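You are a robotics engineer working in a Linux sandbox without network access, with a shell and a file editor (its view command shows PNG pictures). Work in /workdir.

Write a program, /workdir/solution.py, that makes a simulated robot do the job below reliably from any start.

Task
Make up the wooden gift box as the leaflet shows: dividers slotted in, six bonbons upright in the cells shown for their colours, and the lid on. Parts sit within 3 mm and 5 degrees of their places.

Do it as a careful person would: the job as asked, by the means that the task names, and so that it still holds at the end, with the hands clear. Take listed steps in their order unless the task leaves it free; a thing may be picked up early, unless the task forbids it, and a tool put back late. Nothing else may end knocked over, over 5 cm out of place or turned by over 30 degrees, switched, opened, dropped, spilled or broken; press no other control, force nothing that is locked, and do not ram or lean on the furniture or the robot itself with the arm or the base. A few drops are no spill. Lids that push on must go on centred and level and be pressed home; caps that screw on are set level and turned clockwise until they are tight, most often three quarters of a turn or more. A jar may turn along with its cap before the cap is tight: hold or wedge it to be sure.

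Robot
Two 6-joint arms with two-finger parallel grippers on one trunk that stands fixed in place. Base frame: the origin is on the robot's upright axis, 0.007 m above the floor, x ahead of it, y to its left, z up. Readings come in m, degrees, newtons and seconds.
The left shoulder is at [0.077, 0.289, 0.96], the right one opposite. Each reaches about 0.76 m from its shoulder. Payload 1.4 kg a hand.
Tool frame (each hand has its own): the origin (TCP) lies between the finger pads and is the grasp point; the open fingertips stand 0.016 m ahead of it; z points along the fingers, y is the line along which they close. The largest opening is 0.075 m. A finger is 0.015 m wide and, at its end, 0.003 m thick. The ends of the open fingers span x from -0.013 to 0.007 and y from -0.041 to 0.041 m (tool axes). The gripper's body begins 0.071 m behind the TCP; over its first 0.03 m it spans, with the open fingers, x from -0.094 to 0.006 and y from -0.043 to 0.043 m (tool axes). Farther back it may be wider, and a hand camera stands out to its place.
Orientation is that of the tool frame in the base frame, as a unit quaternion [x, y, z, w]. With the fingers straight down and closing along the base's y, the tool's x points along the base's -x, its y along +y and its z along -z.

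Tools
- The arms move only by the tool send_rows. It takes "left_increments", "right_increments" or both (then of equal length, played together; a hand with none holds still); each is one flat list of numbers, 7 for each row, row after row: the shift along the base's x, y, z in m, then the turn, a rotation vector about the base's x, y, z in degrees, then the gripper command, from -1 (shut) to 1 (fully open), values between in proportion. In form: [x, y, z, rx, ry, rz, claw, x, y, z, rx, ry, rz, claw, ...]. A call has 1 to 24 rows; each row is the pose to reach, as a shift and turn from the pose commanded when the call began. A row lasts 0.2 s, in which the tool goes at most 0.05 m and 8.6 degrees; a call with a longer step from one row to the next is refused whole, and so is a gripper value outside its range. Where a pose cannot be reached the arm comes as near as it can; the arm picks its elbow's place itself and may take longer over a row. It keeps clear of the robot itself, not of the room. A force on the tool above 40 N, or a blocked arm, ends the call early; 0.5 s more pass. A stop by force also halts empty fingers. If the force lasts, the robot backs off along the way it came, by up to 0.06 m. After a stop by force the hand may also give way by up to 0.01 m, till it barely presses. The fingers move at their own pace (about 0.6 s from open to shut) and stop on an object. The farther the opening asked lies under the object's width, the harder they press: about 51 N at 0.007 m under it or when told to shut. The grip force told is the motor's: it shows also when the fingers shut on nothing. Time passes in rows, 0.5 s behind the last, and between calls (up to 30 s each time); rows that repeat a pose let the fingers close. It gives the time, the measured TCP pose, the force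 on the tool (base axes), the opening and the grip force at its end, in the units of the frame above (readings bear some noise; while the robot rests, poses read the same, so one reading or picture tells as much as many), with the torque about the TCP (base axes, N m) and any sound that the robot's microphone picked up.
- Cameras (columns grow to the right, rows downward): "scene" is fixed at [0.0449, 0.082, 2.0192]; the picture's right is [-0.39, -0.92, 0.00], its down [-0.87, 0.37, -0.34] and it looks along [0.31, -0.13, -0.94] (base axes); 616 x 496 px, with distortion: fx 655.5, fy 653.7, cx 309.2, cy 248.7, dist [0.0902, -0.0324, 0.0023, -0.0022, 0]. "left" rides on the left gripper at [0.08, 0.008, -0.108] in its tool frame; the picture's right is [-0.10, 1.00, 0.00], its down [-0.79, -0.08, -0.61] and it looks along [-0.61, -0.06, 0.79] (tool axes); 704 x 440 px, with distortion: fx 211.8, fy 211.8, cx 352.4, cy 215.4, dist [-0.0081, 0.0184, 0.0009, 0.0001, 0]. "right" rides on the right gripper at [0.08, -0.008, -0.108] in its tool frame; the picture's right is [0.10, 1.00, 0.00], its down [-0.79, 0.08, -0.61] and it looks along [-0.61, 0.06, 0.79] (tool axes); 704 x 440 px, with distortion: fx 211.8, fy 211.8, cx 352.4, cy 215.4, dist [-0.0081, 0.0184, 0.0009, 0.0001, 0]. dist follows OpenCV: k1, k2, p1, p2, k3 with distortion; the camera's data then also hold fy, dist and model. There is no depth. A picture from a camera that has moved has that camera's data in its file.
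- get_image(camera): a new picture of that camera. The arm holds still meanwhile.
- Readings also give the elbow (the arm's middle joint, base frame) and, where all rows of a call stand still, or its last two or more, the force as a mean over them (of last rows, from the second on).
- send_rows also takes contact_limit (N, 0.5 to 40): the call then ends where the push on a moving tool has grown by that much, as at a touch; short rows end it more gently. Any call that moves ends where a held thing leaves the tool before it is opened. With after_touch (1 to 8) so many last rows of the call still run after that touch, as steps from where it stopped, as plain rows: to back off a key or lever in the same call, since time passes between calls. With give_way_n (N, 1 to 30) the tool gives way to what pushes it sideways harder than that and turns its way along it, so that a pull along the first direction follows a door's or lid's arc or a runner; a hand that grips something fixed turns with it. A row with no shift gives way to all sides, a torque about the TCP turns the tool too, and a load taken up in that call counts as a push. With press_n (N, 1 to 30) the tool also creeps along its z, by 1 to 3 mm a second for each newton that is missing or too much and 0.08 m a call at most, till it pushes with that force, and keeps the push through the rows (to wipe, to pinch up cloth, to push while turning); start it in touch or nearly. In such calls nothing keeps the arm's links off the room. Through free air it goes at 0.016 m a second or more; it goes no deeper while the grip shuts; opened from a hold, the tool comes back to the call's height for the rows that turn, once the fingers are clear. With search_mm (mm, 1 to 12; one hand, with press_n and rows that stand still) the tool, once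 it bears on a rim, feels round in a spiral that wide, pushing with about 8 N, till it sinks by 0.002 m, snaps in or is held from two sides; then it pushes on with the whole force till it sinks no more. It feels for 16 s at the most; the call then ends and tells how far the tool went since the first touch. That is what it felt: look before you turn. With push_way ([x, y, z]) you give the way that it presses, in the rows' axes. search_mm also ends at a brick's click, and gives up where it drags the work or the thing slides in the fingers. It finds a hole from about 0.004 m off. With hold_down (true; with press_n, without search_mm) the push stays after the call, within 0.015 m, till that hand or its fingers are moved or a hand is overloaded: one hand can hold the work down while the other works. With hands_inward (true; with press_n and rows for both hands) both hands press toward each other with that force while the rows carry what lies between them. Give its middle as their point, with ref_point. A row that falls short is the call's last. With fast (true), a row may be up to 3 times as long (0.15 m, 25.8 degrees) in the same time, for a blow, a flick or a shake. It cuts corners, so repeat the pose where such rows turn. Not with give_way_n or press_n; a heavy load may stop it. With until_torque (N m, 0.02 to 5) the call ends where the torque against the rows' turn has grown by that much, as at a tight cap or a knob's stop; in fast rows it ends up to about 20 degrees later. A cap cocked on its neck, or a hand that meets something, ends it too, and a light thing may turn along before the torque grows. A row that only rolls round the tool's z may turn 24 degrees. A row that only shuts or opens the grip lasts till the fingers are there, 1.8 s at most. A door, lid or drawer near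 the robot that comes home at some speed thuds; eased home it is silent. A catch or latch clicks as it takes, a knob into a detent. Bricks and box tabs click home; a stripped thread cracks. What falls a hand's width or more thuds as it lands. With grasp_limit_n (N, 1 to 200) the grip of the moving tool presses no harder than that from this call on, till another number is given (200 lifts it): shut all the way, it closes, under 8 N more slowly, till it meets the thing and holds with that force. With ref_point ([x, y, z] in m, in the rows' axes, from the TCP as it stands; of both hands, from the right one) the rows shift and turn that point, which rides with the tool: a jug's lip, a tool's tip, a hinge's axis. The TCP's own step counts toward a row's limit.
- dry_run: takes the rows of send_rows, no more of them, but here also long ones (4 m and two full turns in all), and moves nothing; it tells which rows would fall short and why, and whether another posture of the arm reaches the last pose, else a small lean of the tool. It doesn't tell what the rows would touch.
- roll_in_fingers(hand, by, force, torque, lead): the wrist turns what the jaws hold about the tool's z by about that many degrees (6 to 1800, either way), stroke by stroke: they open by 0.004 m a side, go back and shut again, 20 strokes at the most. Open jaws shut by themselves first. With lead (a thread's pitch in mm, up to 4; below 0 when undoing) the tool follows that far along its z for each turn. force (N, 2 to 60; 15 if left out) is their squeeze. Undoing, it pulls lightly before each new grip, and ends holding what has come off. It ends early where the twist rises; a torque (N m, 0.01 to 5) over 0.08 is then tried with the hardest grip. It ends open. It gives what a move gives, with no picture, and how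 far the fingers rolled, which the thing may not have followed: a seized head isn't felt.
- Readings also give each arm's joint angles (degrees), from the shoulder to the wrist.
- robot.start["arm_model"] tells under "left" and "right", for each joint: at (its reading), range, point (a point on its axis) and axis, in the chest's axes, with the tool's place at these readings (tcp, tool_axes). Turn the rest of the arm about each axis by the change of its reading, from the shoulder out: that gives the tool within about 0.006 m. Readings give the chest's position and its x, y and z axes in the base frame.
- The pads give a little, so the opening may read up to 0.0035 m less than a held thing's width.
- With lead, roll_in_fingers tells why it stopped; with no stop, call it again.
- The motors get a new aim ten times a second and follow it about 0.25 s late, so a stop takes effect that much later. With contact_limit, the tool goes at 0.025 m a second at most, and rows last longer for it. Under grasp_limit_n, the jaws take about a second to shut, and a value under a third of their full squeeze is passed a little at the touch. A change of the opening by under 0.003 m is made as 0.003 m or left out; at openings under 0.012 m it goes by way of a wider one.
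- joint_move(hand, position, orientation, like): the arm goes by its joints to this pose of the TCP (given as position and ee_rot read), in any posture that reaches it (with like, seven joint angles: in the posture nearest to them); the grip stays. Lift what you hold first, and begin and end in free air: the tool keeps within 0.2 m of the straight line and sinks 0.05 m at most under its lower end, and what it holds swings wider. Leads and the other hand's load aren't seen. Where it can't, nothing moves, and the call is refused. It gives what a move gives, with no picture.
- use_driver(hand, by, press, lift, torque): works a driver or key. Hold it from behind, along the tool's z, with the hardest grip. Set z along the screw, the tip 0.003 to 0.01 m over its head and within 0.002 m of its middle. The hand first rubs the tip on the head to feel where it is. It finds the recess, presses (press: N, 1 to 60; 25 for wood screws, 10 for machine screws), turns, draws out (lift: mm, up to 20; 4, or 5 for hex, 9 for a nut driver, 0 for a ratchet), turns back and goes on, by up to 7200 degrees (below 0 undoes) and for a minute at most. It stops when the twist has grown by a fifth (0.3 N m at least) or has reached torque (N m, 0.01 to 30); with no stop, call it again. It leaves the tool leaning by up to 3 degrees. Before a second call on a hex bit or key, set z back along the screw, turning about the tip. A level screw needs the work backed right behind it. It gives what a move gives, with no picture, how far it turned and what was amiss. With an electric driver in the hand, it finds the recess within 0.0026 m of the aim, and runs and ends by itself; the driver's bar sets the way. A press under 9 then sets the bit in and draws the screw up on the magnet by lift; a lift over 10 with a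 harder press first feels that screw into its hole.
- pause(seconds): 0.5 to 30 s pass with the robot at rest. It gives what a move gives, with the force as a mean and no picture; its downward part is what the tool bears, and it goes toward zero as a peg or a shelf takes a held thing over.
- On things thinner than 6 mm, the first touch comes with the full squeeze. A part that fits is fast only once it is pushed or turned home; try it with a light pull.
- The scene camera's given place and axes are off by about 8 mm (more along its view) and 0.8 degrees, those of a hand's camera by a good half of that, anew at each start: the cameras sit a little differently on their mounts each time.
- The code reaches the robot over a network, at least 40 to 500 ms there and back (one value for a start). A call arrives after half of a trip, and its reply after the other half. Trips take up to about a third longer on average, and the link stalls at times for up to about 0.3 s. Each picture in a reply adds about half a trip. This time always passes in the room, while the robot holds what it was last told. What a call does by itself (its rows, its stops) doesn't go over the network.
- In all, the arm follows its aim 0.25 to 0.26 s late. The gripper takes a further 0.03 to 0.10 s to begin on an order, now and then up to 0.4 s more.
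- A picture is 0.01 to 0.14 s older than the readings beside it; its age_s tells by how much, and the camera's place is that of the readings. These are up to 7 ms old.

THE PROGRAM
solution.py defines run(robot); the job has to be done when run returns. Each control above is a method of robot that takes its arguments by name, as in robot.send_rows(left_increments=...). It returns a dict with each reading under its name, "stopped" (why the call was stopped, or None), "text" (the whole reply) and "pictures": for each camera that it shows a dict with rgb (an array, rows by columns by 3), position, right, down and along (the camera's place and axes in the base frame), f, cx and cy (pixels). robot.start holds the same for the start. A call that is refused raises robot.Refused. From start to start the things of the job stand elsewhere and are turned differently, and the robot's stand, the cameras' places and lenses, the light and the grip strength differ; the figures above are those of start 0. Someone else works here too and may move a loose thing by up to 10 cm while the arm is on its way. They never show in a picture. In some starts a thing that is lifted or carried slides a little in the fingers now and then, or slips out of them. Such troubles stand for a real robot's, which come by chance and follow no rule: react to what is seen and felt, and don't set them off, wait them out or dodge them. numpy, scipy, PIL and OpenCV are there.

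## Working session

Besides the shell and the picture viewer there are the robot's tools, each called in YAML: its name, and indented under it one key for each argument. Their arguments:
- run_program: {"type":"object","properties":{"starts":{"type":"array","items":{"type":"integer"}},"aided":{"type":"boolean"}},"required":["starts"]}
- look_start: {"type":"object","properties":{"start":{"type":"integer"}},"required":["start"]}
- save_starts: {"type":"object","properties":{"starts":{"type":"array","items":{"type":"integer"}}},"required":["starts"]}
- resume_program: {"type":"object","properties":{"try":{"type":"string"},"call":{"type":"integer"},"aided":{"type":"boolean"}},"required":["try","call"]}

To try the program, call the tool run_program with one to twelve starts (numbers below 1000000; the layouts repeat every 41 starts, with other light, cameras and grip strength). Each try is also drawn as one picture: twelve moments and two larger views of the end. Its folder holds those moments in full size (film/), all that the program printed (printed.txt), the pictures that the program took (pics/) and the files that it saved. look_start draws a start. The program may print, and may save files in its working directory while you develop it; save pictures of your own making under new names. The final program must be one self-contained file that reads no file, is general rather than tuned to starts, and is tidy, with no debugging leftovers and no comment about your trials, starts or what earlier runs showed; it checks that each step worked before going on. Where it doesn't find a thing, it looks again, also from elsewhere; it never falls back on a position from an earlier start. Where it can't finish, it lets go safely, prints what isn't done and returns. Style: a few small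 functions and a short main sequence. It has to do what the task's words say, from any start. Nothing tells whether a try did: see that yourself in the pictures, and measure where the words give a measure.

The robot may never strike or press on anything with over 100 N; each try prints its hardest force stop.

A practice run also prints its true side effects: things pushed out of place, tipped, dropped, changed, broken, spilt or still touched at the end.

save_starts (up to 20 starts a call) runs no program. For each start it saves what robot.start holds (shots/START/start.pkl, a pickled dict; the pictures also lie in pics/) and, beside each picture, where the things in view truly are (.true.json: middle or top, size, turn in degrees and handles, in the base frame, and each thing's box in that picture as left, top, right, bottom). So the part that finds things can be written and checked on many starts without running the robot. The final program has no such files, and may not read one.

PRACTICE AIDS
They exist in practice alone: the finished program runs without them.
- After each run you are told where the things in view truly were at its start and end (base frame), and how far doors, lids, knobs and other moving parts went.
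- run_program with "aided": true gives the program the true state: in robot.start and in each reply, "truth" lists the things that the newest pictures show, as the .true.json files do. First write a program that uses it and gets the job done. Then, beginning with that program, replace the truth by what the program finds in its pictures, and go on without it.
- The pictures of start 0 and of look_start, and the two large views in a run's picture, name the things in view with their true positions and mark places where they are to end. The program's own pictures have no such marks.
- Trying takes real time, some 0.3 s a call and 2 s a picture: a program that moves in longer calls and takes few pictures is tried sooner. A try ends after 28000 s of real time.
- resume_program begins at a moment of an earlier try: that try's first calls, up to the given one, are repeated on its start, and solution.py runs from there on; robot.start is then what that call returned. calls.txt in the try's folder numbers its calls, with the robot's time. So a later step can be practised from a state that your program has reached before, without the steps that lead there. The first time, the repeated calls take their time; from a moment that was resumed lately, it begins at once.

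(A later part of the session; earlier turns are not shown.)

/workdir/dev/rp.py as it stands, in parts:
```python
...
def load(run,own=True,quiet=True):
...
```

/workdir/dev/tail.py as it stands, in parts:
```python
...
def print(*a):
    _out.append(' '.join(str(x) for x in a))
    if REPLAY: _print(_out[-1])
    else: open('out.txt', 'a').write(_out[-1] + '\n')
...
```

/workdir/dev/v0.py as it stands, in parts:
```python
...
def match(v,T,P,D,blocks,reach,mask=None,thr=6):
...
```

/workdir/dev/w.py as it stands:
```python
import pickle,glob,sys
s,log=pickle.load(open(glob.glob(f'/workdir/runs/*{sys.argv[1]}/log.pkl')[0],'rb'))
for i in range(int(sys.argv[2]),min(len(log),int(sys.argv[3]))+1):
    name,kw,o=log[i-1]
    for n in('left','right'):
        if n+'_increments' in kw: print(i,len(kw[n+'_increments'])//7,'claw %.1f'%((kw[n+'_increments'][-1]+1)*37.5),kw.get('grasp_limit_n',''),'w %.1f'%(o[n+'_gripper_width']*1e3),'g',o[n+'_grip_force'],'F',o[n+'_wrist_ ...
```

```bash
cd /workdir && dev/s 032_start54 118 146 | cut -c1-125; dev/s 032_start125 143 224 | cut -c1-125;  dev/s 032_start132 137 156 | cut -c1-125; python3 dev/w.py 032_start132 148 154; python3 dev/w.py 032_start125 190 195
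```

```text
 #118 [0.4 2.4 28.4 0.1 -0.7 0.6] T[-0.4 3.0 29.0] 1 q 0.97 0.77 slid [-0.8 -1.1 -0.1] F0 w2.0
 #120 [-0.1 0.0 23.6 0.1 -0.1 0.1] T[-0.5 0.7 24.0] 0 q 0.97 0.92 slid [-0.8 -1.1 -0.1] F0 w2.0
 #122 [0.4 -0.9 8.8 0.1 0.3 0.0] T[-0.1 -0.6 9.0] 0 q 0.97 0.93 slid [-0.8 -1.1 -0.1] F0 w2.0
 #124 [0.7 -0.6 -0.5 0.1 0.3 0.0] T[-0.1 -0.6 0.0] 0 q 0.96 0.77 slid [-0.8 -1.1 -0.1] F2 w2.0
 #130 box [5.6 15.8 50.8 -6.4 18.8 29.1] q 0.81 F [4 -2 0] z 2.4
 SEAT #130 short divider inf [0.0 0.0 0.0 -0.0 -0.0 -180.] T[-0.1 -0.6 0.0] 0 0.00
 PICK #134 short divider left at [510.4 83.4 736.0] tilt 20 yaw -2 to yaw -62
 #137 short divider [3.8 -16.4 10.3 -1.8 -0.8 -0.5] q 0.90 F [1 0 0] z 3.4
 #140 short divider [-4.6 -14.7 9.1 1.6 0.1 -6.4] q 0.86 F [-4 2 11] z -0.3
Trying again: the hand does not come into line with the short divider
 BACK #140
 PICK #141 short divider left at [513.0 113.1 748.1] tilt 20 yaw 4 to yaw -62
 #144 short divider [-1.0 2.4 17.9 3.5 0.5 -0.6] q 0.77 F [0 0 1] z 2.5
 PICK #145 brown bonbon right at [418.4 -120.8 728.1] tilt 20 yaw 3 to yaw 117
 #149 brown bonbon [1.0 -1.9 21.8 0.1 0.1 0.3] q 0.75 F [0 1 1] z 2.8
 #152 brown bonbon [0.1 0.6 0.5 0.0 0.2 0.3] q 0.66 F [0 1 0] z 3.2
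 #158 [-3.4 -2.6 51.3 -0.7 -0.2 -0.9] T[-1.1 -1.9 50.5] 1 q 0.99 0.87 slid [-0.3 1.4 -0.0] F0 w27.7
 #160 [-0.7 0.5 22.2 3.8 0.3 -0.2] T[2.0 -0.1 21.5] 4 q 0.98 0.83 slid [-0.3 1.4 -0.0] F0 w27.7
 #162 [0.3 -0.2 2.7 3.7 0.1 -0.1] T[2.9 -0.5 2.5] 4 q 0.97 0.00 slid [-0.3 1.4 -0.0] F0 w27.7
 #170 box [-43.8 25.4 47.2 30.2 0.5 -177.0] q 1.00 F [2 1 0] z 3.1
 SEAT #170 brown bonbon 3.2 [3.2 0.5] T[3.4 0.4 0.5] 0 0.85
 PICK #170 brown bonbon left at [391.1 75.5 736.9] tilt 20 yaw -63 to yaw -63
 #176 brown bonbon [0.6 2.6 39.0 -0.0 1.4 0.7] q 0.00 F [-1 1 0] z 6.2
 #179 brown bonbon [0.7 -0.5 14.6 -0.1 0.0 -0.2] q 0.00 F [-1 -1 1] z 6.2
 #181 brown bonbon [0.9 0.5 0.2 -0.2 -0.0 -0.2] q 0.00 F [0 2 1] z 5.9
 #186 [-1.1 -1.6 44.8 -0.5 0.5 -0.1] T[-0.7 -1.7 45.5] 4 q 0.99 0.38 slid [-0.9 -0.3 0.0] F-1 w28.4
 #188 [1.6 -0.6 21.8 -3.7 0.3 0.1] T[1.1 -0.3 23.5] 0 q 0.97 0.79 slid [-0.9 -1.8 0.0] F2 w28.4
 #190 [0.2 -0.6 3.2 -4.1 0.3 0.2] T[0.2 0.1 5.5] 0 q 0.99 0.00 slid [-0.9 -1.8 0.0] F0 w28.4
 #197 box [2.9 22.3 49.9 -15.4 15.6 88.5] q 1.00 F [-1 1 0] z 0.1
 SEAT #197 brown bonbon 7.5 [-7.5 -0.0] T[-6.9 -0.9 0.5] 0 0.79
 PICK #197 brown bonbon left at [386.3 82.5 733.8] tilt 20 yaw -63 to yaw -63
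 #201 brown bonbon [-1.9 0.5 34.4 0.0 0.2 0.5] q 0.00 F [-1 0 0] z 6.5
 #204 brown bonbon [-0.1 1.2 15.9 0.1 0.1 0.2] q 0.00 F [0 1 1] z 6.3
 #206 brown bonbon [0.5 -0.8 13.1 0.1 0.1 -0.0] q 0.00 F [0 0 0] z 6.3
 #208 brown bonbon [0.0 -0.1 -0.1 -0.0 0.2 -0.1] q 0.00 F [-1 2 1] z 6.0
 #213 [-2.8 -0.4 45.8 -0.4 0.1 0.0] T[-2.5 -0.8 46.5] 3 q 0.99 0.46 slid [-0.0 0.0 -0.2] F-1 w28.6
 #215 [1.1 -0.5 22.0 -3.7 0.3 0.1] T[2.0 -0.8 23.5] 0 q 0.99 0.79 slid [-0.0 -1.1 -0.2] F0 w28.6
 #217 [0.2 -0.3 3.5 -4.0 0.1 0.2] T[1.1 -0.3 4.5] 0 q 0.99 0.00 slid [-0.0 -1.1 -0.2] F1 w28.6
 #224 box [-3.5 -23.5 49.8 15.3 15.3 -89.9] q 0.99 F [-2 1 0] z 0.1
 SEAT #224 brown bonbon 6.4 [-6.4 0.4] T[-5.2 0.5 0.5] 0 0.88
 PICK #224 brown bonbon left at [387.0 81.7 733.8] tilt 20 yaw -63 to yaw -63
 #137 brown bonbon [0.2 0.6 25.0 0.1 0.5 0.0] q 0.77 F [-2 3 1] z 3.9
 #140 brown bonbon [2.4 -0.6 -0.5 -0.3 0.1 -0.4] q 0.78 F [0 0 2] z 5.8
 #145 [-3.0 -1.0 44.8 0.4 0.3 0.1] T[-3.8 -0.9 47.5] 1 q 0.98 0.91 slid [-2.0 0.7 -0.2] F-1 w28.5
 #147 [2.0 -0.5 24.0 3.6 0.5 0.1] T[1.2 -1.5 26.5] 3 q 0.99 0.77 slid [-2.0 0.7 -0.2] F0 w28.5
 #149 [-0.0 0.6 2.2 3.6 0.2 0.1] T[-0.7 -0.3 4.5] 3 q 0.99 0.00 slid [-2.0 0.7 -0.2] F1 w28.5
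 #156 box [-20.6 -14.4 49.2 19.7 11.9 -117.9] q 0.99 F [2 -2 0] z 2.3
 SEAT #156 brown bonbon 8.7 [7.5 2.8] T[7.6 2.7 0.5] 0 0.90
 PICK #156 brown bonbon left at [459.3 133.3 754.2] tilt 20 yaw 10 to yaw 10
148 15 claw 0.0  w 28.5 g 1.3 F [1.2, 0.0, 1.2] z 787.3
150 3 claw 31.0 1 w 31.5 g 0.2 F [1.9, -0.3, 3.4] z 786.4
151 3 claw 31.0 200 w 31.5 g 0.1 F [2.1, -0.7, 2.9] z 786.4
152 10 claw 31.0  w 31.5 g 0.1 F [0.0, 1.2, -1.7] z 828.5
154 19 claw 31.0  w 31.5 g 0.0 F [-2.6, 2.3, -0.6] z 828.9
191 3 claw 31.0 1 w 31.4 g 0.1 F [-0.8, 0.4, 0.7] z 771.8
192 3 claw 31.0 200 w 31.4 g 0.1 F [-1.2, 1.4, 0.5] z 771.8
193 10 claw 31.0  w 31.4 g 0.1 F [-0.4, -0.7, -0.7] z 815.2
195 16 claw 31.0  w 31.4 g 0.1 F [-2.4, 1.2, 1.0] z 812.0
```

```bash
cd /workdir && cat > dev/t53.py <<'EOF'
import glob, re, sys, pickle, numpy as np
np.set_printoptions(precision=1, suppress=True)
rows = []
for f in sorted(sum([glob.glob('runs/%s*/out.txt' % r) for r in sys.argv[1:]], [])):
    last = None; st, log = pickle.load(open(f[:-7] + 'log.pkl', 'rb'))
    for l in open(f):
        m = re.match(r'  #(\d+) \[(.*?)\] T\[(.*?)\] (\d+).* w([\d.]+)', l)
        if m: last = m
        s = re.match(r' SEAT #(\d+) (\w+) bonbon .*T\[(.*?)\] (\d+)', l)
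        if s and last:
            e, t, u = (np.array(x.split(), float) for x in (last[2], last[3], s[3])); n = int(last[1])
            h = [k for k in log[n][1] if 'incr' in k][0][:-11]
            k = next(k for k in range(n, n + 9) if len(log[k][1][h + '_increments']) > 21)
            a, o = log[n - 2][2], log[k - 1][2]
            if u[2] < 3: rows.append((f[5:-8], n, s[2], t[2], t[2] - e[2], float(last[5]), o[h + '_gripper_width'] * 1e3, k - n, u[0] - t[0], u[1] - t[1], t[0] - e[0], e[1] * np.sign(e[3]), np.linalg.norm(np.subtract(o[h + '_wrist_force'], a[h + '_wrist_force']))))
        if l.startswith(' SEAT'): last = None
A = np.array([r[3:] for r in rows])
for lo, hi in ((-3, 1), (1, 2), (2, 3), (3, 4), (4, 9)):
    m = (A[:, 0] >= lo) & (A[:, 0] < hi)
    if m.any(): print('z', lo, hi, m.sum(), A[m, 5:7].mean(0), A[m, 5:7].std(0))
print('z dz w0 w1 n dx dy ex ey dF')
for r in rows:
    if np.hypot(r[8], r[9]) > 2.2: print(*r[:3], np.array(r[3:]))
for c in 'green brown pink orange white purple'.split():
    m = np.array([r[2] == c for r in rows]); print(c, m.sum(), 'dz %.1f %.1f ex %.1f %.1f' % (A[m, 1].mean(), A[m, 1].std(), A[m, 7].mean(), A[m, 7].std()))
EOF
python3 dev/t53.py 025 029 032; dev/y 032 | grep 132 | cut -c1-500
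```

```text
z -3 1 10 [ 0.3 -0.2] [0.6 0.5]
z 1 2 39 [0.2 0. ] [0.9 0.8]
z 2 3 32 [ 0. -0.] [0.6 0.8]
z 3 4 15 [ 0.2 -0.3] [1.3 0.8]
z 4 9 15 [-0.2  0.3] [3.4 1.4]
z dz w0 w1 n dx dy ex ey dF
025_start111 136 green [ 3.5  0.4 28.3 28.6  3.   1.  -2.   0.4 -0.   1.1]
025_start62 214 pink [ 1.5 -0.6 28.1 31.4  2.   2.2  1.7 -0.2  0.5  1. ]
025_start83 148 green [ 1.5 -1.5 28.3 31.6  2.   3.   0.9 -0.5  0.1  2.1]
025_start90 140 green [ 1.5 -1.1 28.2 31.3  1.   1.  -2.1  1.1  0.8  3.3]
029_start111 146 green [ 5.5  0.8 28.3 31.1  2.  -2.4  2.7 -0.9 -0.4  4.3]
029_start111 266 orange [ 3.5  1.  28.6 31.6  2.   3.9 -1.4 -0.9  0.4  6.1]
029_start83 229 orange [ 1.5 -1.3 28.3 31.   2.   2.4  0.2  1.2  0.9  3.1]
032_start125 190 brown [ 5.5  2.3 28.4 31.4  2.  -7.1 -1.   0.   0.6  2. ]
032_start125 217 brown [ 4.5  1.  28.6 31.6  2.  -6.3  0.8  0.9  0.3  2.4]
032_start132 149 brown [ 4.5  2.3 28.5 31.5  2.   8.3  3.  -0.7  0.6  2. ]
032_start135 188 brown [ 4.5  2.3 28.6 31.6  2.   2.2 -1.7 -0.5  0.3  1.4]
green 23 dz -0.8 0.9 ex 0.4 0.7
brown 26 dz 1.0 1.1 ex 0.5 1.1
pink 16 dz -0.7 0.8 ex 0.2 0.6
orange 19 dz -0.7 0.7 ex 0.2 0.8
white 13 dz -0.6 0.8 ex 0.2 1.0
purple 14 dz -0.7 0.6 ex 0.4 1.0
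032_start132 0.0 1.0 0.9 1.9 0.9 1.1 1.1 0.4 | #153 green 1.6>4.0 #165 short- 0.0>-3.0 #170 short- -3.0>-7.0 #206 green 3.2>4.6
```

```bash
cd /workdir && ls && wc -l src/*.py && cat src/a_geom.py src/b_shapes.py
```

```text
dev
pics
runs
shots
solution.py
src
start0
tmp
   86 src/a_geom.py
  167 src/b_shapes.py
  242 src/c_vision.py
  165 src/d_arm.py
   69 src/e_things.py
  163 src/f_bench.py
  407 src/g_steps.py
   31 src/h_main.py
 1330 total
"""Make up the bonbon gift box: dividers in, six bonbons in their cells, lid on.

Lengths are in mm, angles in degrees, and a pose is a 4 x 4 matrix. The arms' readings are too
rough for these fits, so each part is steered by the hand's camera: the outlines of the part, of
the box and of the fingers are fitted to its pictures.
"""
from collections import namedtuple
from contextlib import suppress
from copy import copy
from functools import cached_property, partial
from itertools import product

import cv2
import numpy as np
from numpy.linalg import inv, norm
from scipy.optimize import least_squares
from scipy.spatial.transform import Rotation


class Trouble(Exception):
    """A step did not go as planned, but may be tried again."""


class Impossible(Exception):
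    """The job cannot be finished."""


# ------------------------------------------------------------------------------------- poses

def pose(position, axes=np.eye(3)):
    position = np.asarray(position, float)
    result = np.zeros(position.shape[:-1] + (4, 4))
    result[..., :3, :3], result[..., :3, 3], result[..., 3, 3] = axes, position, 1
    return result


def displaced(offsets):
    """The poses for rows of three shifts and a rotation vector."""
    offsets = np.array(offsets, float)
    return pose(offsets[..., :3], Rotation.from_rotvec(offsets[..., 3:], degrees=True).as_matrix())


def offsets_of(frame):
    return np.r_[frame[:3, 3], Rotation.from_matrix(frame[:3, :3]).as_rotvec(degrees=True)]


def shift(x=0, y=0, z=0):
    return pose([x, y, z])


def turn(x=0, y=0, z=0, about=(0, 0, 0)):
    return displaced([*about, x, y, z]) @ pose(-np.array(about))


def moved(frames, points):
    return np.asarray(points, float) @ frames[..., :3, :3].swapaxes(-1, -2) + frames[..., None, :3, 3]


def heading(frame):
    return np.degrees(np.arctan2(-frame[0, 1], frame[1, 1]))


def lean(frame):
    return np.degrees(np.arccos(np.clip(frame[2, 2], -1, 1)))


def levelled(frame):
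    return pose(frame[:3, 3]) @ turn(z=heading(frame))


def wrapped(angle):
    return (angle + 180) % 360 - 180


def dot(a, b):
    return (a * b).sum(-1, keepdims=True)


def unit(vectors):
    return vectors / (norm(vectors, axis=-1, keepdims=True) + 1e-9)


def grid(*ranges):
    return np.stack(np.meshgrid(*ranges, indexing="ij"), -1).reshape(-1, len(ranges)).astype(float)


# ------------------------------------------------------------------------------------ shapes

# Brightness, red over green and green over blue (logarithms, less those of the green table
# top), each with its tolerance.
COLOURS = {
    "table": ((0.0, 0.0, 0.0), (0.8, 0.16, 0.15)),
    "wood": ((0.55, 0.40, 0.24), (1.0, 0.16, 0.34)),
    "slat": ((0.0, 0.68, 0.58), (0.9, 0.20, 0.60)),
    "ribbon": ((-0.1, 1.45, 0.25), (0.8, 0.50, 0.50)),
    "brown": ((-0.93, 0.78, 0.22), (0.9, 0.40, 0.52)),
    "green": ((0.0, 0.02, 0.90), (0.9, 0.17, 0.52)),
    "orange": ((0.25, 0.73, 1.10), (0.85, 0.20, 0.55)),
    "pink": ((0.15, 0.78, -0.27), (0.9, 0.35, 0.22)),
    "purple": ((-0.6, 0.88, -1.13), (1.0, 0.58, 0.68)),
    "white": ((0.5, 0.28, -0.06), (0.75, 0.12, 0.12)),
}
RIM, FLOOR = 40.0, 5.0              # heights in the box
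CELL_X, CELL_Y = 44.4, 22.45        # middle of a corner cell
LONG, SHORT, SLAT = 67.5, 42.9, 18.0    # half lengths and height of the dividers
PLUG, LID_TOP = 6.5, 12.5           # heights on the lid
TIP = 16.0                          # from the tool's origin to the fingertips
RACK_TOP, DISH = 17.8, 3.0           # heights of the rack and of the dish's floor
RACK_SLOTS = [shift(x, 0, 12) @ turn(z=90) for x in (-40, 0, 40)]


def ring(x, y, z):
    corners = [(-x, -y, z), (x, -y, z), (x, y, z), (-x, y, z)]
    return [(corners[i - 1], corners[i]) for i in range(4)]


def cuboid(x, y, low, high):
    posts = [((a, b, low), (a, b, high)) for a in (-x, x) for b in (-y, y)]
    return ring(x, y, low) + ring(x, y, high) + posts


def along(edges, step=2.5, least=4):
    """Points spread over the edges, and the direction of the edge at each."""
    points, ways = [], []
    for start, end in np.array(edges, float):
        count = max(least, int(norm(end - start) / step))
        points.append(np.linspace(start, end, count + 2)[1:-1])
        ways.append(np.tile((end - start) / norm(end - start), (count, 1)))
    return np.vstack(points), np.vstack(ways)


def dots(edges):
    return along(edges, step=16, least=3)[0]


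class Solid:
    """A thing made of blocks: its edges, and the spots that show (+) or lack (-) a colour.

    Its frame lies in the middle of its underside, x along its length and z up.
    """

    def __init__(self, blocks, edges, spots, headings=np.arange(0, 180, 12)):
        self.blocks, self.edges = np.array(blocks, float), np.array(edges, float)
        self.spots, self.headings = spots, headings
        self.points, self.ways = along(edges)

    def hides(self, points, eye):
        """Which of the points lie behind this thing, as seen from the eye."""
        rays = (eye - points)[:, None] + 1e-9
        low = (self.blocks.min(1) + 0.1 - points[:, None]) / rays
        high = (self.blocks.max(1) - 0.1 - points[:, None]) / rays
        enters, leaves = np.minimum(low, high).max(2), np.maximum(low, high).min(2)
        return (np.maximum(enters, 0) < leaves).any(1)

    def outline(self, eye):
        shown = ~self.hides(self.points, eye)
        return self.points[shown], self.ways[shown]

    def hulls(self, eye):
        return [grid(*block.T) for block in self.blocks]


def circle(radius, height, count):
    angles = np.linspace(0, 2 * np.pi, count, endpoint=False)
    return np.c_[radius * np.cos(angles), radius * np.sin(angles), [height] * count]


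class Dome:
    """A bonbon: a flattened ball in a brown paper cup, which only a brown one is not told from."""

    headings = np.zeros(1)

    def __init__(self, colour):
        girth = 13.95 if colour == "purple" else 14.1       # a dark one looks a little slimmer
        profile = [(girth * np.cos(a), 14.8 + 10.3 * np.sin(a)) for a in np.linspace(0, 1.5, 12)]
        profile += [(girth + 0.25, 8.1)] + [(13.0, 0.3)] * (colour == "brown")
        self.points = np.vstack([circle(radius, height, 48) for radius, height in profile])
        self.spots = [(colour, np.vstack([circle(11, 14, 12), circle(4, 14, 4)]), 1),
                      (colour, circle(22, 14, 12), -1)]

    def outline(self, eye):
        rays = (self.points - eye) @ np.linalg.svd([eye])[2].T
        hull = cv2.convexHull(np.float32(rays[:, 1:] / rays[:, :1]), returnPoints=False).ravel()
        corners, following = self.points[hull], self.points[np.roll(hull, 1)]
        matt = (corners[:, 2] < 20) | (unit(eye)[2] > 0.75)     # seen from low down, its top gleams
        return (corners + following)[matt] / 2, unit(following - corners)[matt]

    def hulls(self, eye):
        return [np.vstack([self.points, circle(13.6, 0, 24)])]


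def box_shape():
    walls = [[(-72, s * 43.4, 0), (72, s * 50.4, RIM)] for s in (-1, 1)]
    walls += [[(s * 64.8, -50.4, 0), (s * 72, 50.4, RIM)] for s in (-1, 1)]
    grooves = [((s * 64.8, y, RIM), (s * 72, y, RIM)) for s in (-1, 1) for y in (-3.7, 3.7)]
    spots = [("wood", dots(ring(68.4, 46.9, RIM)), 1),
             ("wood", dots(ring(78, 56, RIM) + ring(78, 56, 0)), -1),
             ("ribbon", grid([-8, 8], [-35, -20, 20, 35], [RIM]), -0.5)]
    return Solid(walls + [[(-72, -50.4, 0), (72, 50.4, FLOOR)]],
                 cuboid(72, 50.4, 0.5, RIM) + ring(64.8, 43.4, RIM) + grooves, spots)


def lid_shape():
    blocks = [[(-72, -50.4, PLUG), (72, 50.4, LID_TOP)], [(-23.6, -6.6, LID_TOP), (23.6, 6.6, 28)]]
    ribbon = [((x, -50.4, LID_TOP), (x, 50.4, LID_TOP)) for x in (-17.9, 17.9)]
    spots = [("wood", grid([-66, -48, -30, 30, 48, 66], [-45, -22, 22, 45], [LID_TOP]), 1),
             ("ribbon", grid([-9, 9], [-45, -30, 30, 45], [LID_TOP]), 1),
             ("wood", dots(ring(80, 58, LID_TOP)), -1)]
    return Solid(blocks, cuboid(72, 50.4, PLUG, LID_TOP) + cuboid(23.6, 6.6, LID_TOP, 28) + ribbon,
                 spots)


def divider_shape(half):
    spots = [("slat", dots([((-half, 0, z), (half, 0, z)) for z in (12, 17)]), 1),
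             ("slat", dots(ring(half + 10, 12, 12)), -1)]
    return Solid([[(-half, -1.5, 0), (half, 1.5, SLAT)]], cuboid(half, 1.5, 0, SLAT), spots)


def rack_shape(dividers):
    """The rack with these (shape, pose) dividers. Once it is touched they may lean in their slots."""
    blocks, edges = [[(-55, -25, 0), (55, 25, RACK_TOP)]], cuboid(55, 25, 0.3, RACK_TOP)
    edges += [moved(slot, [(-25, side, 5.8), (25, side, 5.8)])
              for slot in RACK_SLOTS[:3 - len(dividers)] for side in (-1.9, 1.9)]
    spots = [("table", dots(ring(66, 36, 9)), 0.4), ("table", dots(ring(50, 20, RACK_TOP)), -0.7)]
    for shape, slot in dividers:
        blocks.append(moved(slot, shape.blocks[0]))
        edges += [moved(slot, edge) for edge in shape.edges[:4 if len(dividers) < 3 else None]]
    if dividers:
        spots[:0] = [("slat", np.vstack([moved(slot, shape.spots[i][1]) for shape, slot in dividers]), weight)
                     for i, weight in enumerate((1, -0.5))]
    return Solid(blocks, edges, spots, headings=np.arange(0, 360, 10))


def finger_corners(opening, side):
    """The corners of a finger's outline in the tool frame: down its back, up its outer side."""
    corners = np.array([(-33.7, 0.9, -16.1), (-6.7, 0, TIP), (6, 0, TIP), (6, 2.7, TIP),
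                        (6.2, 7.4, -11.3), (6.1, 15.7, -31.1)])
    return (corners + [0, opening / 2, 0]) * [1, side, 1]


def gripper_hulls(opening):
    """What the gripper hides from its camera, as convex pieces in the tool frame."""
    hulls = [grid([-94, 6], [-52, 52], [-71, -88]), grid([-60, 6], [-60, 60], [-59, -71])]
    for side in (-1, 1):
        corners = finger_corners(max(opening, 0), side)
        root = np.array([(-68, 0, -60), (6, 0, -60), (6, 26, -48), (6, 27, -66)]) + [0, opening / 2, 0]
        hulls += [corners[:5], np.vstack([corners[[0, 2, 4, 5]], root * [1, side, 1]])]
    return hulls


BOX, LID = box_shape(), lid_shape()
```

```bash
cd /workdir && cat src/c_vision.py src/d_arm.py
```

```text
# ------------------------------------------------------------------------------------ seeing

PATCH = 5


def camera_pose(picture):
    axes = np.c_[picture["right"], picture["down"], picture["along"]]
    return pose(np.array(picture["position"]) * 1000, Rotation.from_matrix(axes).as_matrix())


def blurred(image, sigma):
    return cv2.GaussianBlur(image, (0, 0), sigma)


def sample(image, pixels, method=cv2.INTER_LINEAR):
    """The image's values at these places; zero outside it."""
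    flat = pixels.reshape(-1, pixels.shape[-2], 2).astype(np.float32)
    parts = [cv2.remap(image, flat[i:i + 30000], None, method) for i in range(0, len(flat), 30000)]
    return np.concatenate(parts).reshape(pixels.shape[:-1] + image.shape[2:])


def tones_of(rgb):
    red, green, blue = cv2.split(np.log(blurred(np.float32(rgb), 1) + 12))
    return np.dstack([(red + green) / 2, red - green, green - blue])


def table_tone(pictures):
    """How this camera shows the green table top; other colours are measured against it."""
    some = np.vstack([tones_of(picture["rgb"])[::3, ::3].reshape(-1, 3) for picture in pictures])
    some = some[(some[:, 0] > 3.7) & (some[:, 2] > -0.1) & (some[:, 2] < 0.5)]
    return np.median(some[some[:, 1] < np.percentile(some[:, 1], 4) + 0.14], 0)


class View:
    """A picture, the pose of its camera, and which of its pixels nothing known covers."""

    def __init__(self, picture, camera, cast=0):
        self.picture, self.camera, self.cast = picture, camera, cast
        self.rgb = picture["rgb"].astype(np.float32)
        red, green, blue = cv2.split(self.rgb + 12)
        self.layers = np.dstack([self.rgb, 50 * np.log(2 * red / (green + blue))])
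        self.clear = np.zeros(self.rgb.shape[:2], np.float32)
        self.clear[4:-4, 4:-4] = 1
        self.colour_maps = {}

    def pixels(self, frames, points):
        seen = moved(inv(self.camera) @ frames, points)
        depth = np.maximum(seen[..., 2], 1)
        x, y = np.clip(seen[..., 0] / depth, -4, 4), np.clip(seen[..., 1] / depth, -4, 4)
        lens, r = self.picture, x * x + y * y
        k1, k2, p1, p2, k3 = lens.get("dist", np.zeros(5))
        within = np.minimum(r, 4)
        gain = 1 + within * (k1 + within * (k2 + within * k3))
        u = x * gain + 2 * p1 * x * y + p2 * (r + 2 * x * x)
        v = y * gain + 2 * p2 * x * y + p1 * (r + 2 * y * y)
        return np.stack([u * lens["f"] + lens["cx"], v * lens.get("fy", lens["f"]) + lens["cy"]], -1)

    def eye(self, frame):
        return (inv(frame) @ self.camera)[:3, 3]

    def without(self, frame, hulls):
        """This view, less what these convex pieces of a thing at that pose hide."""
        view = copy(self)
        view.clear, view.colour_maps = self.clear.copy(), {}
        for points in hulls:
            polygon = cv2.convexHull(self.pixels(frame, points).round().astype(np.int32))
            cv2.fillConvexPoly(view.clear, polygon, 0)
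            cv2.polylines(view.clear, [polygon], True, 0, 4)
        return view

    def shows(self, pixels):
        return sample(self.clear, pixels) > 0.9

    @cached_property
    def tones(self):
        return np.minimum(tones_of(self.rgb) - self.cast, np.float32([9, 1.5, 1.2]))

    def colour(self, name):
        """From 1 where a pixel has this colour to -1 where it has not; 0 where it is covered."""
        if name not in self.colour_maps:
            middle, spread = np.float32(COLOURS[name])
            distance = (((self.tones - middle) / spread) ** 2).sum(2)
            self.colour_maps[name] = (2 / (1 + distance ** 3) - 1) * self.clear
        return self.colour_maps[name]

    @cached_property
    def edge_field(self):
        """Strength and direction of the picture's edges, as products of the gradient."""
        smooth = blurred(self.layers, 0.8)
        dx, dy = cv2.Sobel(smooth, -1, 1, 0) / 8, cv2.Sobel(smooth, -1, 0, 1) / 8
        field = np.dstack([(dx * dx).sum(2), 2 * (dx * dy).sum(2), (dy * dy).sum(2)])
        return field / (field[..., :1] + field[..., 2:] + 100)

    def project(self, shape, frame):
        """The shape's visible outline: points, their pixels, and the normals in the picture."""
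        points, ways = shape.outline(self.eye(frame))
        pixels = self.pixels(frame, points)
        run = self.pixels(frame, points + ways) - pixels
        normals = run[:, ::-1] * [1, -1] / (norm(run, axis=1, keepdims=True) + 1e-9)
        shown = self.shows(pixels)
        if shown.sum() < max(12, len(shown) / 6):
            raise Trouble("too little of it is in view")
        return points[shown], pixels[shown], normals[shown]

    def edges_near(self, pixels, normals, reach):
        """How far along each normal the likeliest edge lies, and how strong it is."""
        steps = np.arange(-reach - 1.5, reach + 1.6, 0.5)
        lines = pixels[:, None] + steps[:, None] * normals[:, None]
        beside = (normals[:, ::-1] * [1, -1])[:, None]
        profile = sum(sample(self.layers, lines + k * beside, cv2.INTER_CUBIC) for k in (-1, 0, 1)) / 3
        slope = norm(profile[:, 2:] - profile[:, :-2], axis=2)
        before, here, after, steps = slope[:, :-2], slope[:, 1:-1], slope[:, 2:], steps[2:-2]
        peaks = here * ((here >= before) & (here > after) & self.shows(lines[:, 2:-2]))
        best = np.arange(len(peaks)), (peaks * np.exp(-(steps / reach) ** 2)).argmax(1)
        bend = np.minimum(before[best] - 2 * here[best] + after[best], -1e-3)
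        return steps[best[1]] + np.clip((before[best] - after[best]) / bend, -1, 1) / 4, peaks[best]


def colour_score(view, shape, frames):
    """How well the colours suit the shape at each of these poses, from -1 to 1."""
    total = sum(weight * sample(view.colour(colour), view.pixels(frames, points)).mean(-1)
                for colour, points, weight in shape.spots)
    return total / sum(abs(weight) for _, _, weight in shape.spots)


def colour_share(view, shape, frame):
    """The share of the shape's visible surface that has its main colour."""
    colour, points, _ = shape.spots[0]
    pixels = view.pixels(frame, points)
    return (sample(view.colour(colour), pixels) > 0).sum() / max(view.shows(pixels).sum(), 1)


def fit(view, shape, guess, freedom, reaches=(5, 3, 2, 1.5), pivot=np.eye(4)):
    """Pull the shape's outline onto the picture's edges: its pose and the share that matches.

    The freedom tells how far it may lie from the guess, along and about the pivot's axes.
    """
    def frames(offsets):
        return guess @ pivot @ displaced(offsets) @ inv(pivot)

    offsets, stiffness = np.zeros(6), 1 / np.square(freedom, dtype=float)
    for reach in reaches:
        points, pixels, normals = view.project(shape, frames(offsets))
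        gaps, strength = view.edges_near(pixels, normals, reach)
        nudged = view.pixels(frames(offsets + 0.01 * np.eye(6)), points)
        slopes = ((nudged - pixels) * normals).sum(2).T / 0.01
        trust, step = np.clip((strength - 4) / 25, 0, 1), np.zeros(6)
        for scale in (reach / 2, reach / 3, reach / 4, reach / 5):
            weights = trust / (1 + ((gaps - slopes @ step) / scale) ** 2) * 4
            step = np.linalg.solve(slopes.T * weights @ slopes + np.diag(stiffness),
                                   slopes.T * weights @ gaps - stiffness * offsets)
        offsets += step
    return frames(offsets), np.mean((abs(gaps - slopes @ step) < 0.7) & (strength > 6))


def home_in(view, shape, guess):
    """The pose near the guess that colours and edges support best, found on ever finer grids."""
    turning = len(shape.headings) > 1
    for step, count in ((6, 4), (2, 2)):
        points, _, normals = view.project(shape, guess)
        points, (nx, ny) = points[::2], normals[::2].T
        eye = view.eye(guess)
        pixel = norm(eye) / view.picture["f"]
        across = np.arange(-count, count + 1) * step * min(pixel, 1.0)
        turns = np.arange(-2, 3) * step / 2 if turning else [0]
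        offsets = grid(across, across, np.array([-1, 0, 1]) * step * 0.008, [0], [0], turns)
        offsets[:, :3] = offsets[:, :3] * [1, 1, 0] + offsets[:, 2:3] * eye
        frames = guess @ displaced(offsets)
        field = blurred(view.edge_field * view.clear[..., None], step / 2 / max(pixel, 1))
        field = sample(field, view.pixels(frames, points))
        edges = (field * np.c_[nx * nx, nx * ny, ny * ny]).sum(2).mean(1)
        guess = frames[(2 * edges + colour_score(view, shape, frames)).argmax()]
    return guess


def patches(height):
    """The middles of the squares in which the table is mapped."""
    return grid(np.arange(150, 800, PATCH), np.arange(-450, 550, PATCH), [height]).reshape(650 // PATCH, -1, 3)


def sweep(view, shape, height, area):
    """The likeliest poses of the shape anywhere in this area of the table."""
    colour, points, _ = shape.spots[0]
    pixels = view.pixels(shift(z=points[:, 2].mean()), patches(height))
    hits = np.uint8(sample(cv2.dilate(view.colour(colour), np.ones((3, 3))), pixels) > 0)
    size = 2 * int(norm(points[:, :2], axis=1).min() / PATCH) + 1
    places = patches(height)[cv2.dilate(hits, np.ones((size, size))) & area > 0]
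    if not len(places):
        return []
    frames = np.concatenate([pose(places) @ turn(z=angle) for angle in shape.headings])
    scores = np.concatenate([colour_score(view, shape, frames[i:i + 4000])
                             for i in range(0, len(frames), 4000)])
    found = []
    while len(found) < 3 and scores.max() > 0.25:
        found.append(frames[scores.argmax()])
        apart = norm(frames[:, :2, 3] - found[-1][:2, 3], axis=1)
        scores[(apart < 20) & (frames[:, :3, 0] @ found[-1][:3, 0] > 0.8)] = -1
    return found


def best_match(view, shape, guesses, freedom):
    """The best pose that any of the guesses leads to and its quality; no pose if none is sound."""
    def starts(guess):
        yield guess
        guess = home_in(view, shape, guess)
        yield guess
        if isinstance(shape, Solid) and best_quality > 0:
            ways = np.array([(1, 0, 0), (0, 1, 0), unit(view.eye(guess))])
            yield from guess @ pose(np.vstack([7 * ways, -7 * ways]))

    best, best_quality = None, 0
    for guess in guesses:
        with suppress(Trouble):
            for start in starts(guess):
                frame, quality = fit(view, shape, start, freedom)
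                sound = abs(frame[2, 3] - guess[2, 3]) < 3 * freedom[2] + 0.02 * norm(view.eye(guess))
                sound &= lean(inv(guess) @ frame) < 4 + 2 * freedom[3]
                sound &= colour_share(view, shape, frame) > 0.4 or quality > 0.8 and isinstance(shape, Solid)
                if sound and quality > max(best_quality + 0.02, 0.55):
                    best, best_quality = frame, quality
                if best_quality > 0.92:
                    return best, best_quality
    return best, best_quality


def find_mount(pictures, listed, opening):
    """Where the camera truly sits on its hand, from the dark fingers in its pictures."""
    view = View({**pictures[0], "rgb": np.max([p["rgb"] for p in pictures], 0)}, listed)
    chains = [finger_corners(opening, side)[::side] for side in (-1, 1)]
    fingers = Solid([[(0, 0, 90), (1, 1, 91)]], [e for c in chains for e in zip(c, c[1:])], [])
    fingers.points, fingers.ways = along(fingers.edges, least=10)
    points, _, normals = view.project(fingers, np.eye(4))
    frames = pose(grid(*[np.arange(-13.5, 14, 1.5)] * 3))
    pixels, light = view.pixels(frames, points), np.log(blurred(view.rgb[..., 1], 1) + 10)
    contrast = sample(light, pixels + 2 * normals) - sample(light, pixels - 2 * normals)
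    guess = frames[np.minimum(contrast, 0.6).mean(1).argmax()]
    tool, quality = fit(view, fingers, guess, (5, 5, 5, 0.3, 0.3, 0.3), (3, 2, 1.5))
    if quality < 0.7:
        raise Trouble("a hand's camera does not show its fingers clearly")
    return inv(tool) @ listed


# -------------------------------------------------------------------------------------- arms

UP = np.array([0.0, 0, 1])
DOWN = turn(y=180)
REACH = 510     # from the shoulder to the wrist's first joint
GENTLY = 1      # newtons of grip on a bonbon
SNUG = 31       # the opening that just clears a bonbon


def hand_pose(x, y, z, yaw=0, tilt=0):
    """The tool pose whose fingertips reach down to this point, turned and leaning back."""
    height = z + 6 * abs(np.sin(np.radians(tilt)))
    return shift(x, y, height) @ turn(z=yaw) @ turn(y=-tilt) @ DOWN @ shift(z=-TIP)


def posture(side, tools):
    """A point on each of the arm's six joint axes, and those axes, at these tool poses."""
    x, z = tools[..., :3, 0], tools[..., :3, 2]
    wrist = tools[..., :3, 3] - 43.8 * x - 166.2 * z
    foot = np.broadcast_to([60.0, 300 * side, 960], wrist.shape)
    out = unit((wrist - foot) * [1, 1, 0])
    across = np.cross(UP, out)
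    down = unit(z - dot(z, across) * across)
    shoulder, cuff = foot + 20 * out, wrist - 74 * down
    way = unit(cuff - shoulder)
    span = dot(cuff - shoulder, way)
    ahead = np.minimum((span ** 2 + 264 ** 2 - 252.2 ** 2) / (2 * span), 264)
    elbow = shoulder + ahead * way + np.sqrt(264 ** 2 - ahead ** 2) * np.cross(way, across)
    return ([foot, shoulder, elbow, cuff, wrist, wrist],
            [np.cross(out, across), across, across, across, np.cross(down, across), z])


def slack(side, tools):
    """How far these tool poses lie inside the arm's limits, in mm or degrees."""
    (_, shoulder, elbow, cuff, _, _), (_, across, _, _, _, z) = posture(side, tools)
    down = unit(z - dot(z, across) * across)
    bend = np.arccos(np.clip(dot(unit(cuff - elbow), down), -1, 1))
    roll = np.arctan2(dot(tools[..., :3, 0], across), dot(tools[..., :3, 1], across))
    ahead, _, high = np.split(moved(tools, [(80, 0, -108)])[..., 0, :], 3, -1)
    off_body = np.maximum(ahead - 185, np.minimum(ahead - 140, high - 866))     # of the camera
    return np.concatenate([REACH - norm(cuff - shoulder, axis=-1, keepdims=True), off_body,
                           99 - np.degrees(bend), 112 - abs(np.degrees(roll))], -1).min(-1)


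def within_reach(side, tools):
    """These tool poses, drawn in toward the shoulder where the arm is too short for them."""
    (_, shoulder, _, cuff, _, _), _ = posture(side, tools)
    excess = np.maximum(norm(cuff - shoulder, axis=-1, keepdims=True) - REACH - 2, 0)
    return pose(excess * unit((shoulder - cuff) * [1, 1, 0])) @ tools


def skewing(side, tools, errors):
    """The motion of the tool that these errors of the joints' angles make."""
    motion = np.eye(4)
    for point, axis, error in zip(*posture(side, tools), errors):
        motion = motion @ displaced(np.concatenate([point, axis * error], -1)) @ pose(-point)
    return motion


def eased(count):
    return (1 - np.cos(np.linspace(0, np.pi, int(np.ceil(count * np.pi / 2)) + 2)[1:])) / 2


def straight(start, end, step):
    """Poses from start to end, setting off and arriving gently, at most `step` apart."""
    change = offsets_of(inv(start) @ end)
    shares = eased(max(norm(change[:3]) / step, norm(change[3:]) / min(step / 2, 7)))
    return list(start @ displaced(shares[:, None] * change))


def swing(side, start, end):
    """Poses from start to end that turn the hand the way round that its wrist allows."""
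    def values(tool):
        across = posture(side, tool)[1][1]
        facing = np.degrees(np.arctan2(-across[0], across[1]))
        yaw, *rest = Rotation.from_matrix((tool @ DOWN)[:3, :3]).as_euler("ZYX", degrees=True)
        return np.r_[tool[:3, 3], facing + wrapped(yaw - facing), rest]

    change = values(end) - values(start)
    rows = values(start) + eased(max(norm(change[:3]) / 40, abs(change[3:]).sum() / 7))[:, None] * change
    return list(pose(rows[:, :3], Rotation.from_euler("ZYX", rows[:, 3:], degrees=True).as_matrix()) @ DOWN)


class Hand:
    """One arm with its gripper and camera."""

    def __init__(self, robot, name, side):
        self.robot, self.name, self.side = robot, name, side
        self.errors, self.cast, self.claw, self.spread = np.zeros(6), 0, 1.0, 75
        self.held, self.hold, self.grasp, self.taken_at = None, None, np.eye(4), None
        self.note(robot.start)
        self.command, self.sag = self.reading, np.zeros(3)
        self.mount = inv(self.reading) @ camera_pose(robot.start["pictures"][name])

    def note(self, reply):
        axes = Rotation.from_quat(reply[self.name + "_ee_rot"]).as_matrix()
        self.reading = pose(np.array(reply[self.name + "_position"]) * 1000, axes)
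        self.opening = reply[self.name + "_gripper_width"] * 1000

    @property
    def tool(self):
        return skewing(self.side, self.reading, self.errors) @ self.reading

    def follow(self, path, **limits):
        """Take the tool through these poses, allowing for the joints' errors and their sag."""
        aims = path = np.array(path)
        for _ in range(4):
            aims = inv(skewing(self.side, aims, self.errors)) @ path
        aims = within_reach(self.side, pose(-self.sag) @ aims)
        for some in np.array_split(aims, (len(aims) + 23) // 24):
            turns = Rotation.from_matrix((some @ inv(self.command))[:, :3, :3]).as_rotvec(degrees=True)
            rows = np.c_[(some - self.command)[:, :3, 3] / 1000, turns, [self.claw] * len(some)]
            reply = self.robot.send_rows(**{self.name + "_increments": rows.ravel().tolist()}, **limits)
            self.note(reply)
            self.command = self.reading if reply["stopped"] or "out of reach" in reply["text"] else some[-1]
            if reply["stopped"]:
                raise Trouble(f"the {self.name} hand was stopped: {reply['stopped']}")

    def allow_for_lag(self, share):
        self.sag += share * np.clip((self.reading - self.command)[:3, 3] - self.sag, -5, 5)

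    def glide(self, *targets, step=10, sway=0, **limits):
        """Go straight from target to target, swaying this far to either side on the way."""
        stops = [self.tool, *targets]
        path = [tool for start, end in zip(stops, targets) for tool in straight(start, end, step)]
        path = [tool @ shift(y=sway * np.sin((len(path) - i) * np.pi / 4)) for i, tool in enumerate(path)]
        self.follow(path + stops[-1:], **limits)

    def settle(self, target):
        """Come down on the target from above: the joints' friction then acts alike each time."""
        self.glide(shift(z=7) @ target, target, step=3)
        self.allow_for_lag(0.8)

    def press(self, force):
        """Push straight down with about this many newtons, and ease off again."""
        with suppress(Trouble):
            self.glide(shift(z=-20) @ self.tool, step=2, contact_limit=force)
        self.glide(shift(z=-2) @ self.tool)

    def travel(self, target, height):
        """Go to the target, with the tool no lower than this height on the way across."""
        start, end = (shift(z=max(0, height - p[2, 3])) @ p for p in (self.tool, target))
        self.follow(straight(self.tool, start, 15) + swing(self.side, start, end)
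                    + straight(end, target, 15) + [target])
        self.allow_for_lag(0.4)

    def grip(self, opening, force=200):
        self.claw = min(opening / 37.5 - 1, 1)
        rows = {self.name + "_increments": [0, 0, 0, 0, 0, 0, self.claw] * 3}
        self.note(self.robot.send_rows(**rows, grasp_limit_n=force))

    def close_on(self, thing):
        self.grip(0, GENTLY if thing.round else 200)

    def is_gripping(self):
        return 0.9 * self.hold.width - 1.9 < self.opening < self.hold.width + 1.2

    def view(self, picture, reading):
        tool = skewing(self.side, reading, self.errors) @ reading
        return View(picture, tool @ self.mount, self.cast).without(tool, gripper_hulls(self.opening))

    def look(self):
        return self.view(self.robot.get_image(camera=self.name)["pictures"][self.name], self.reading)
```

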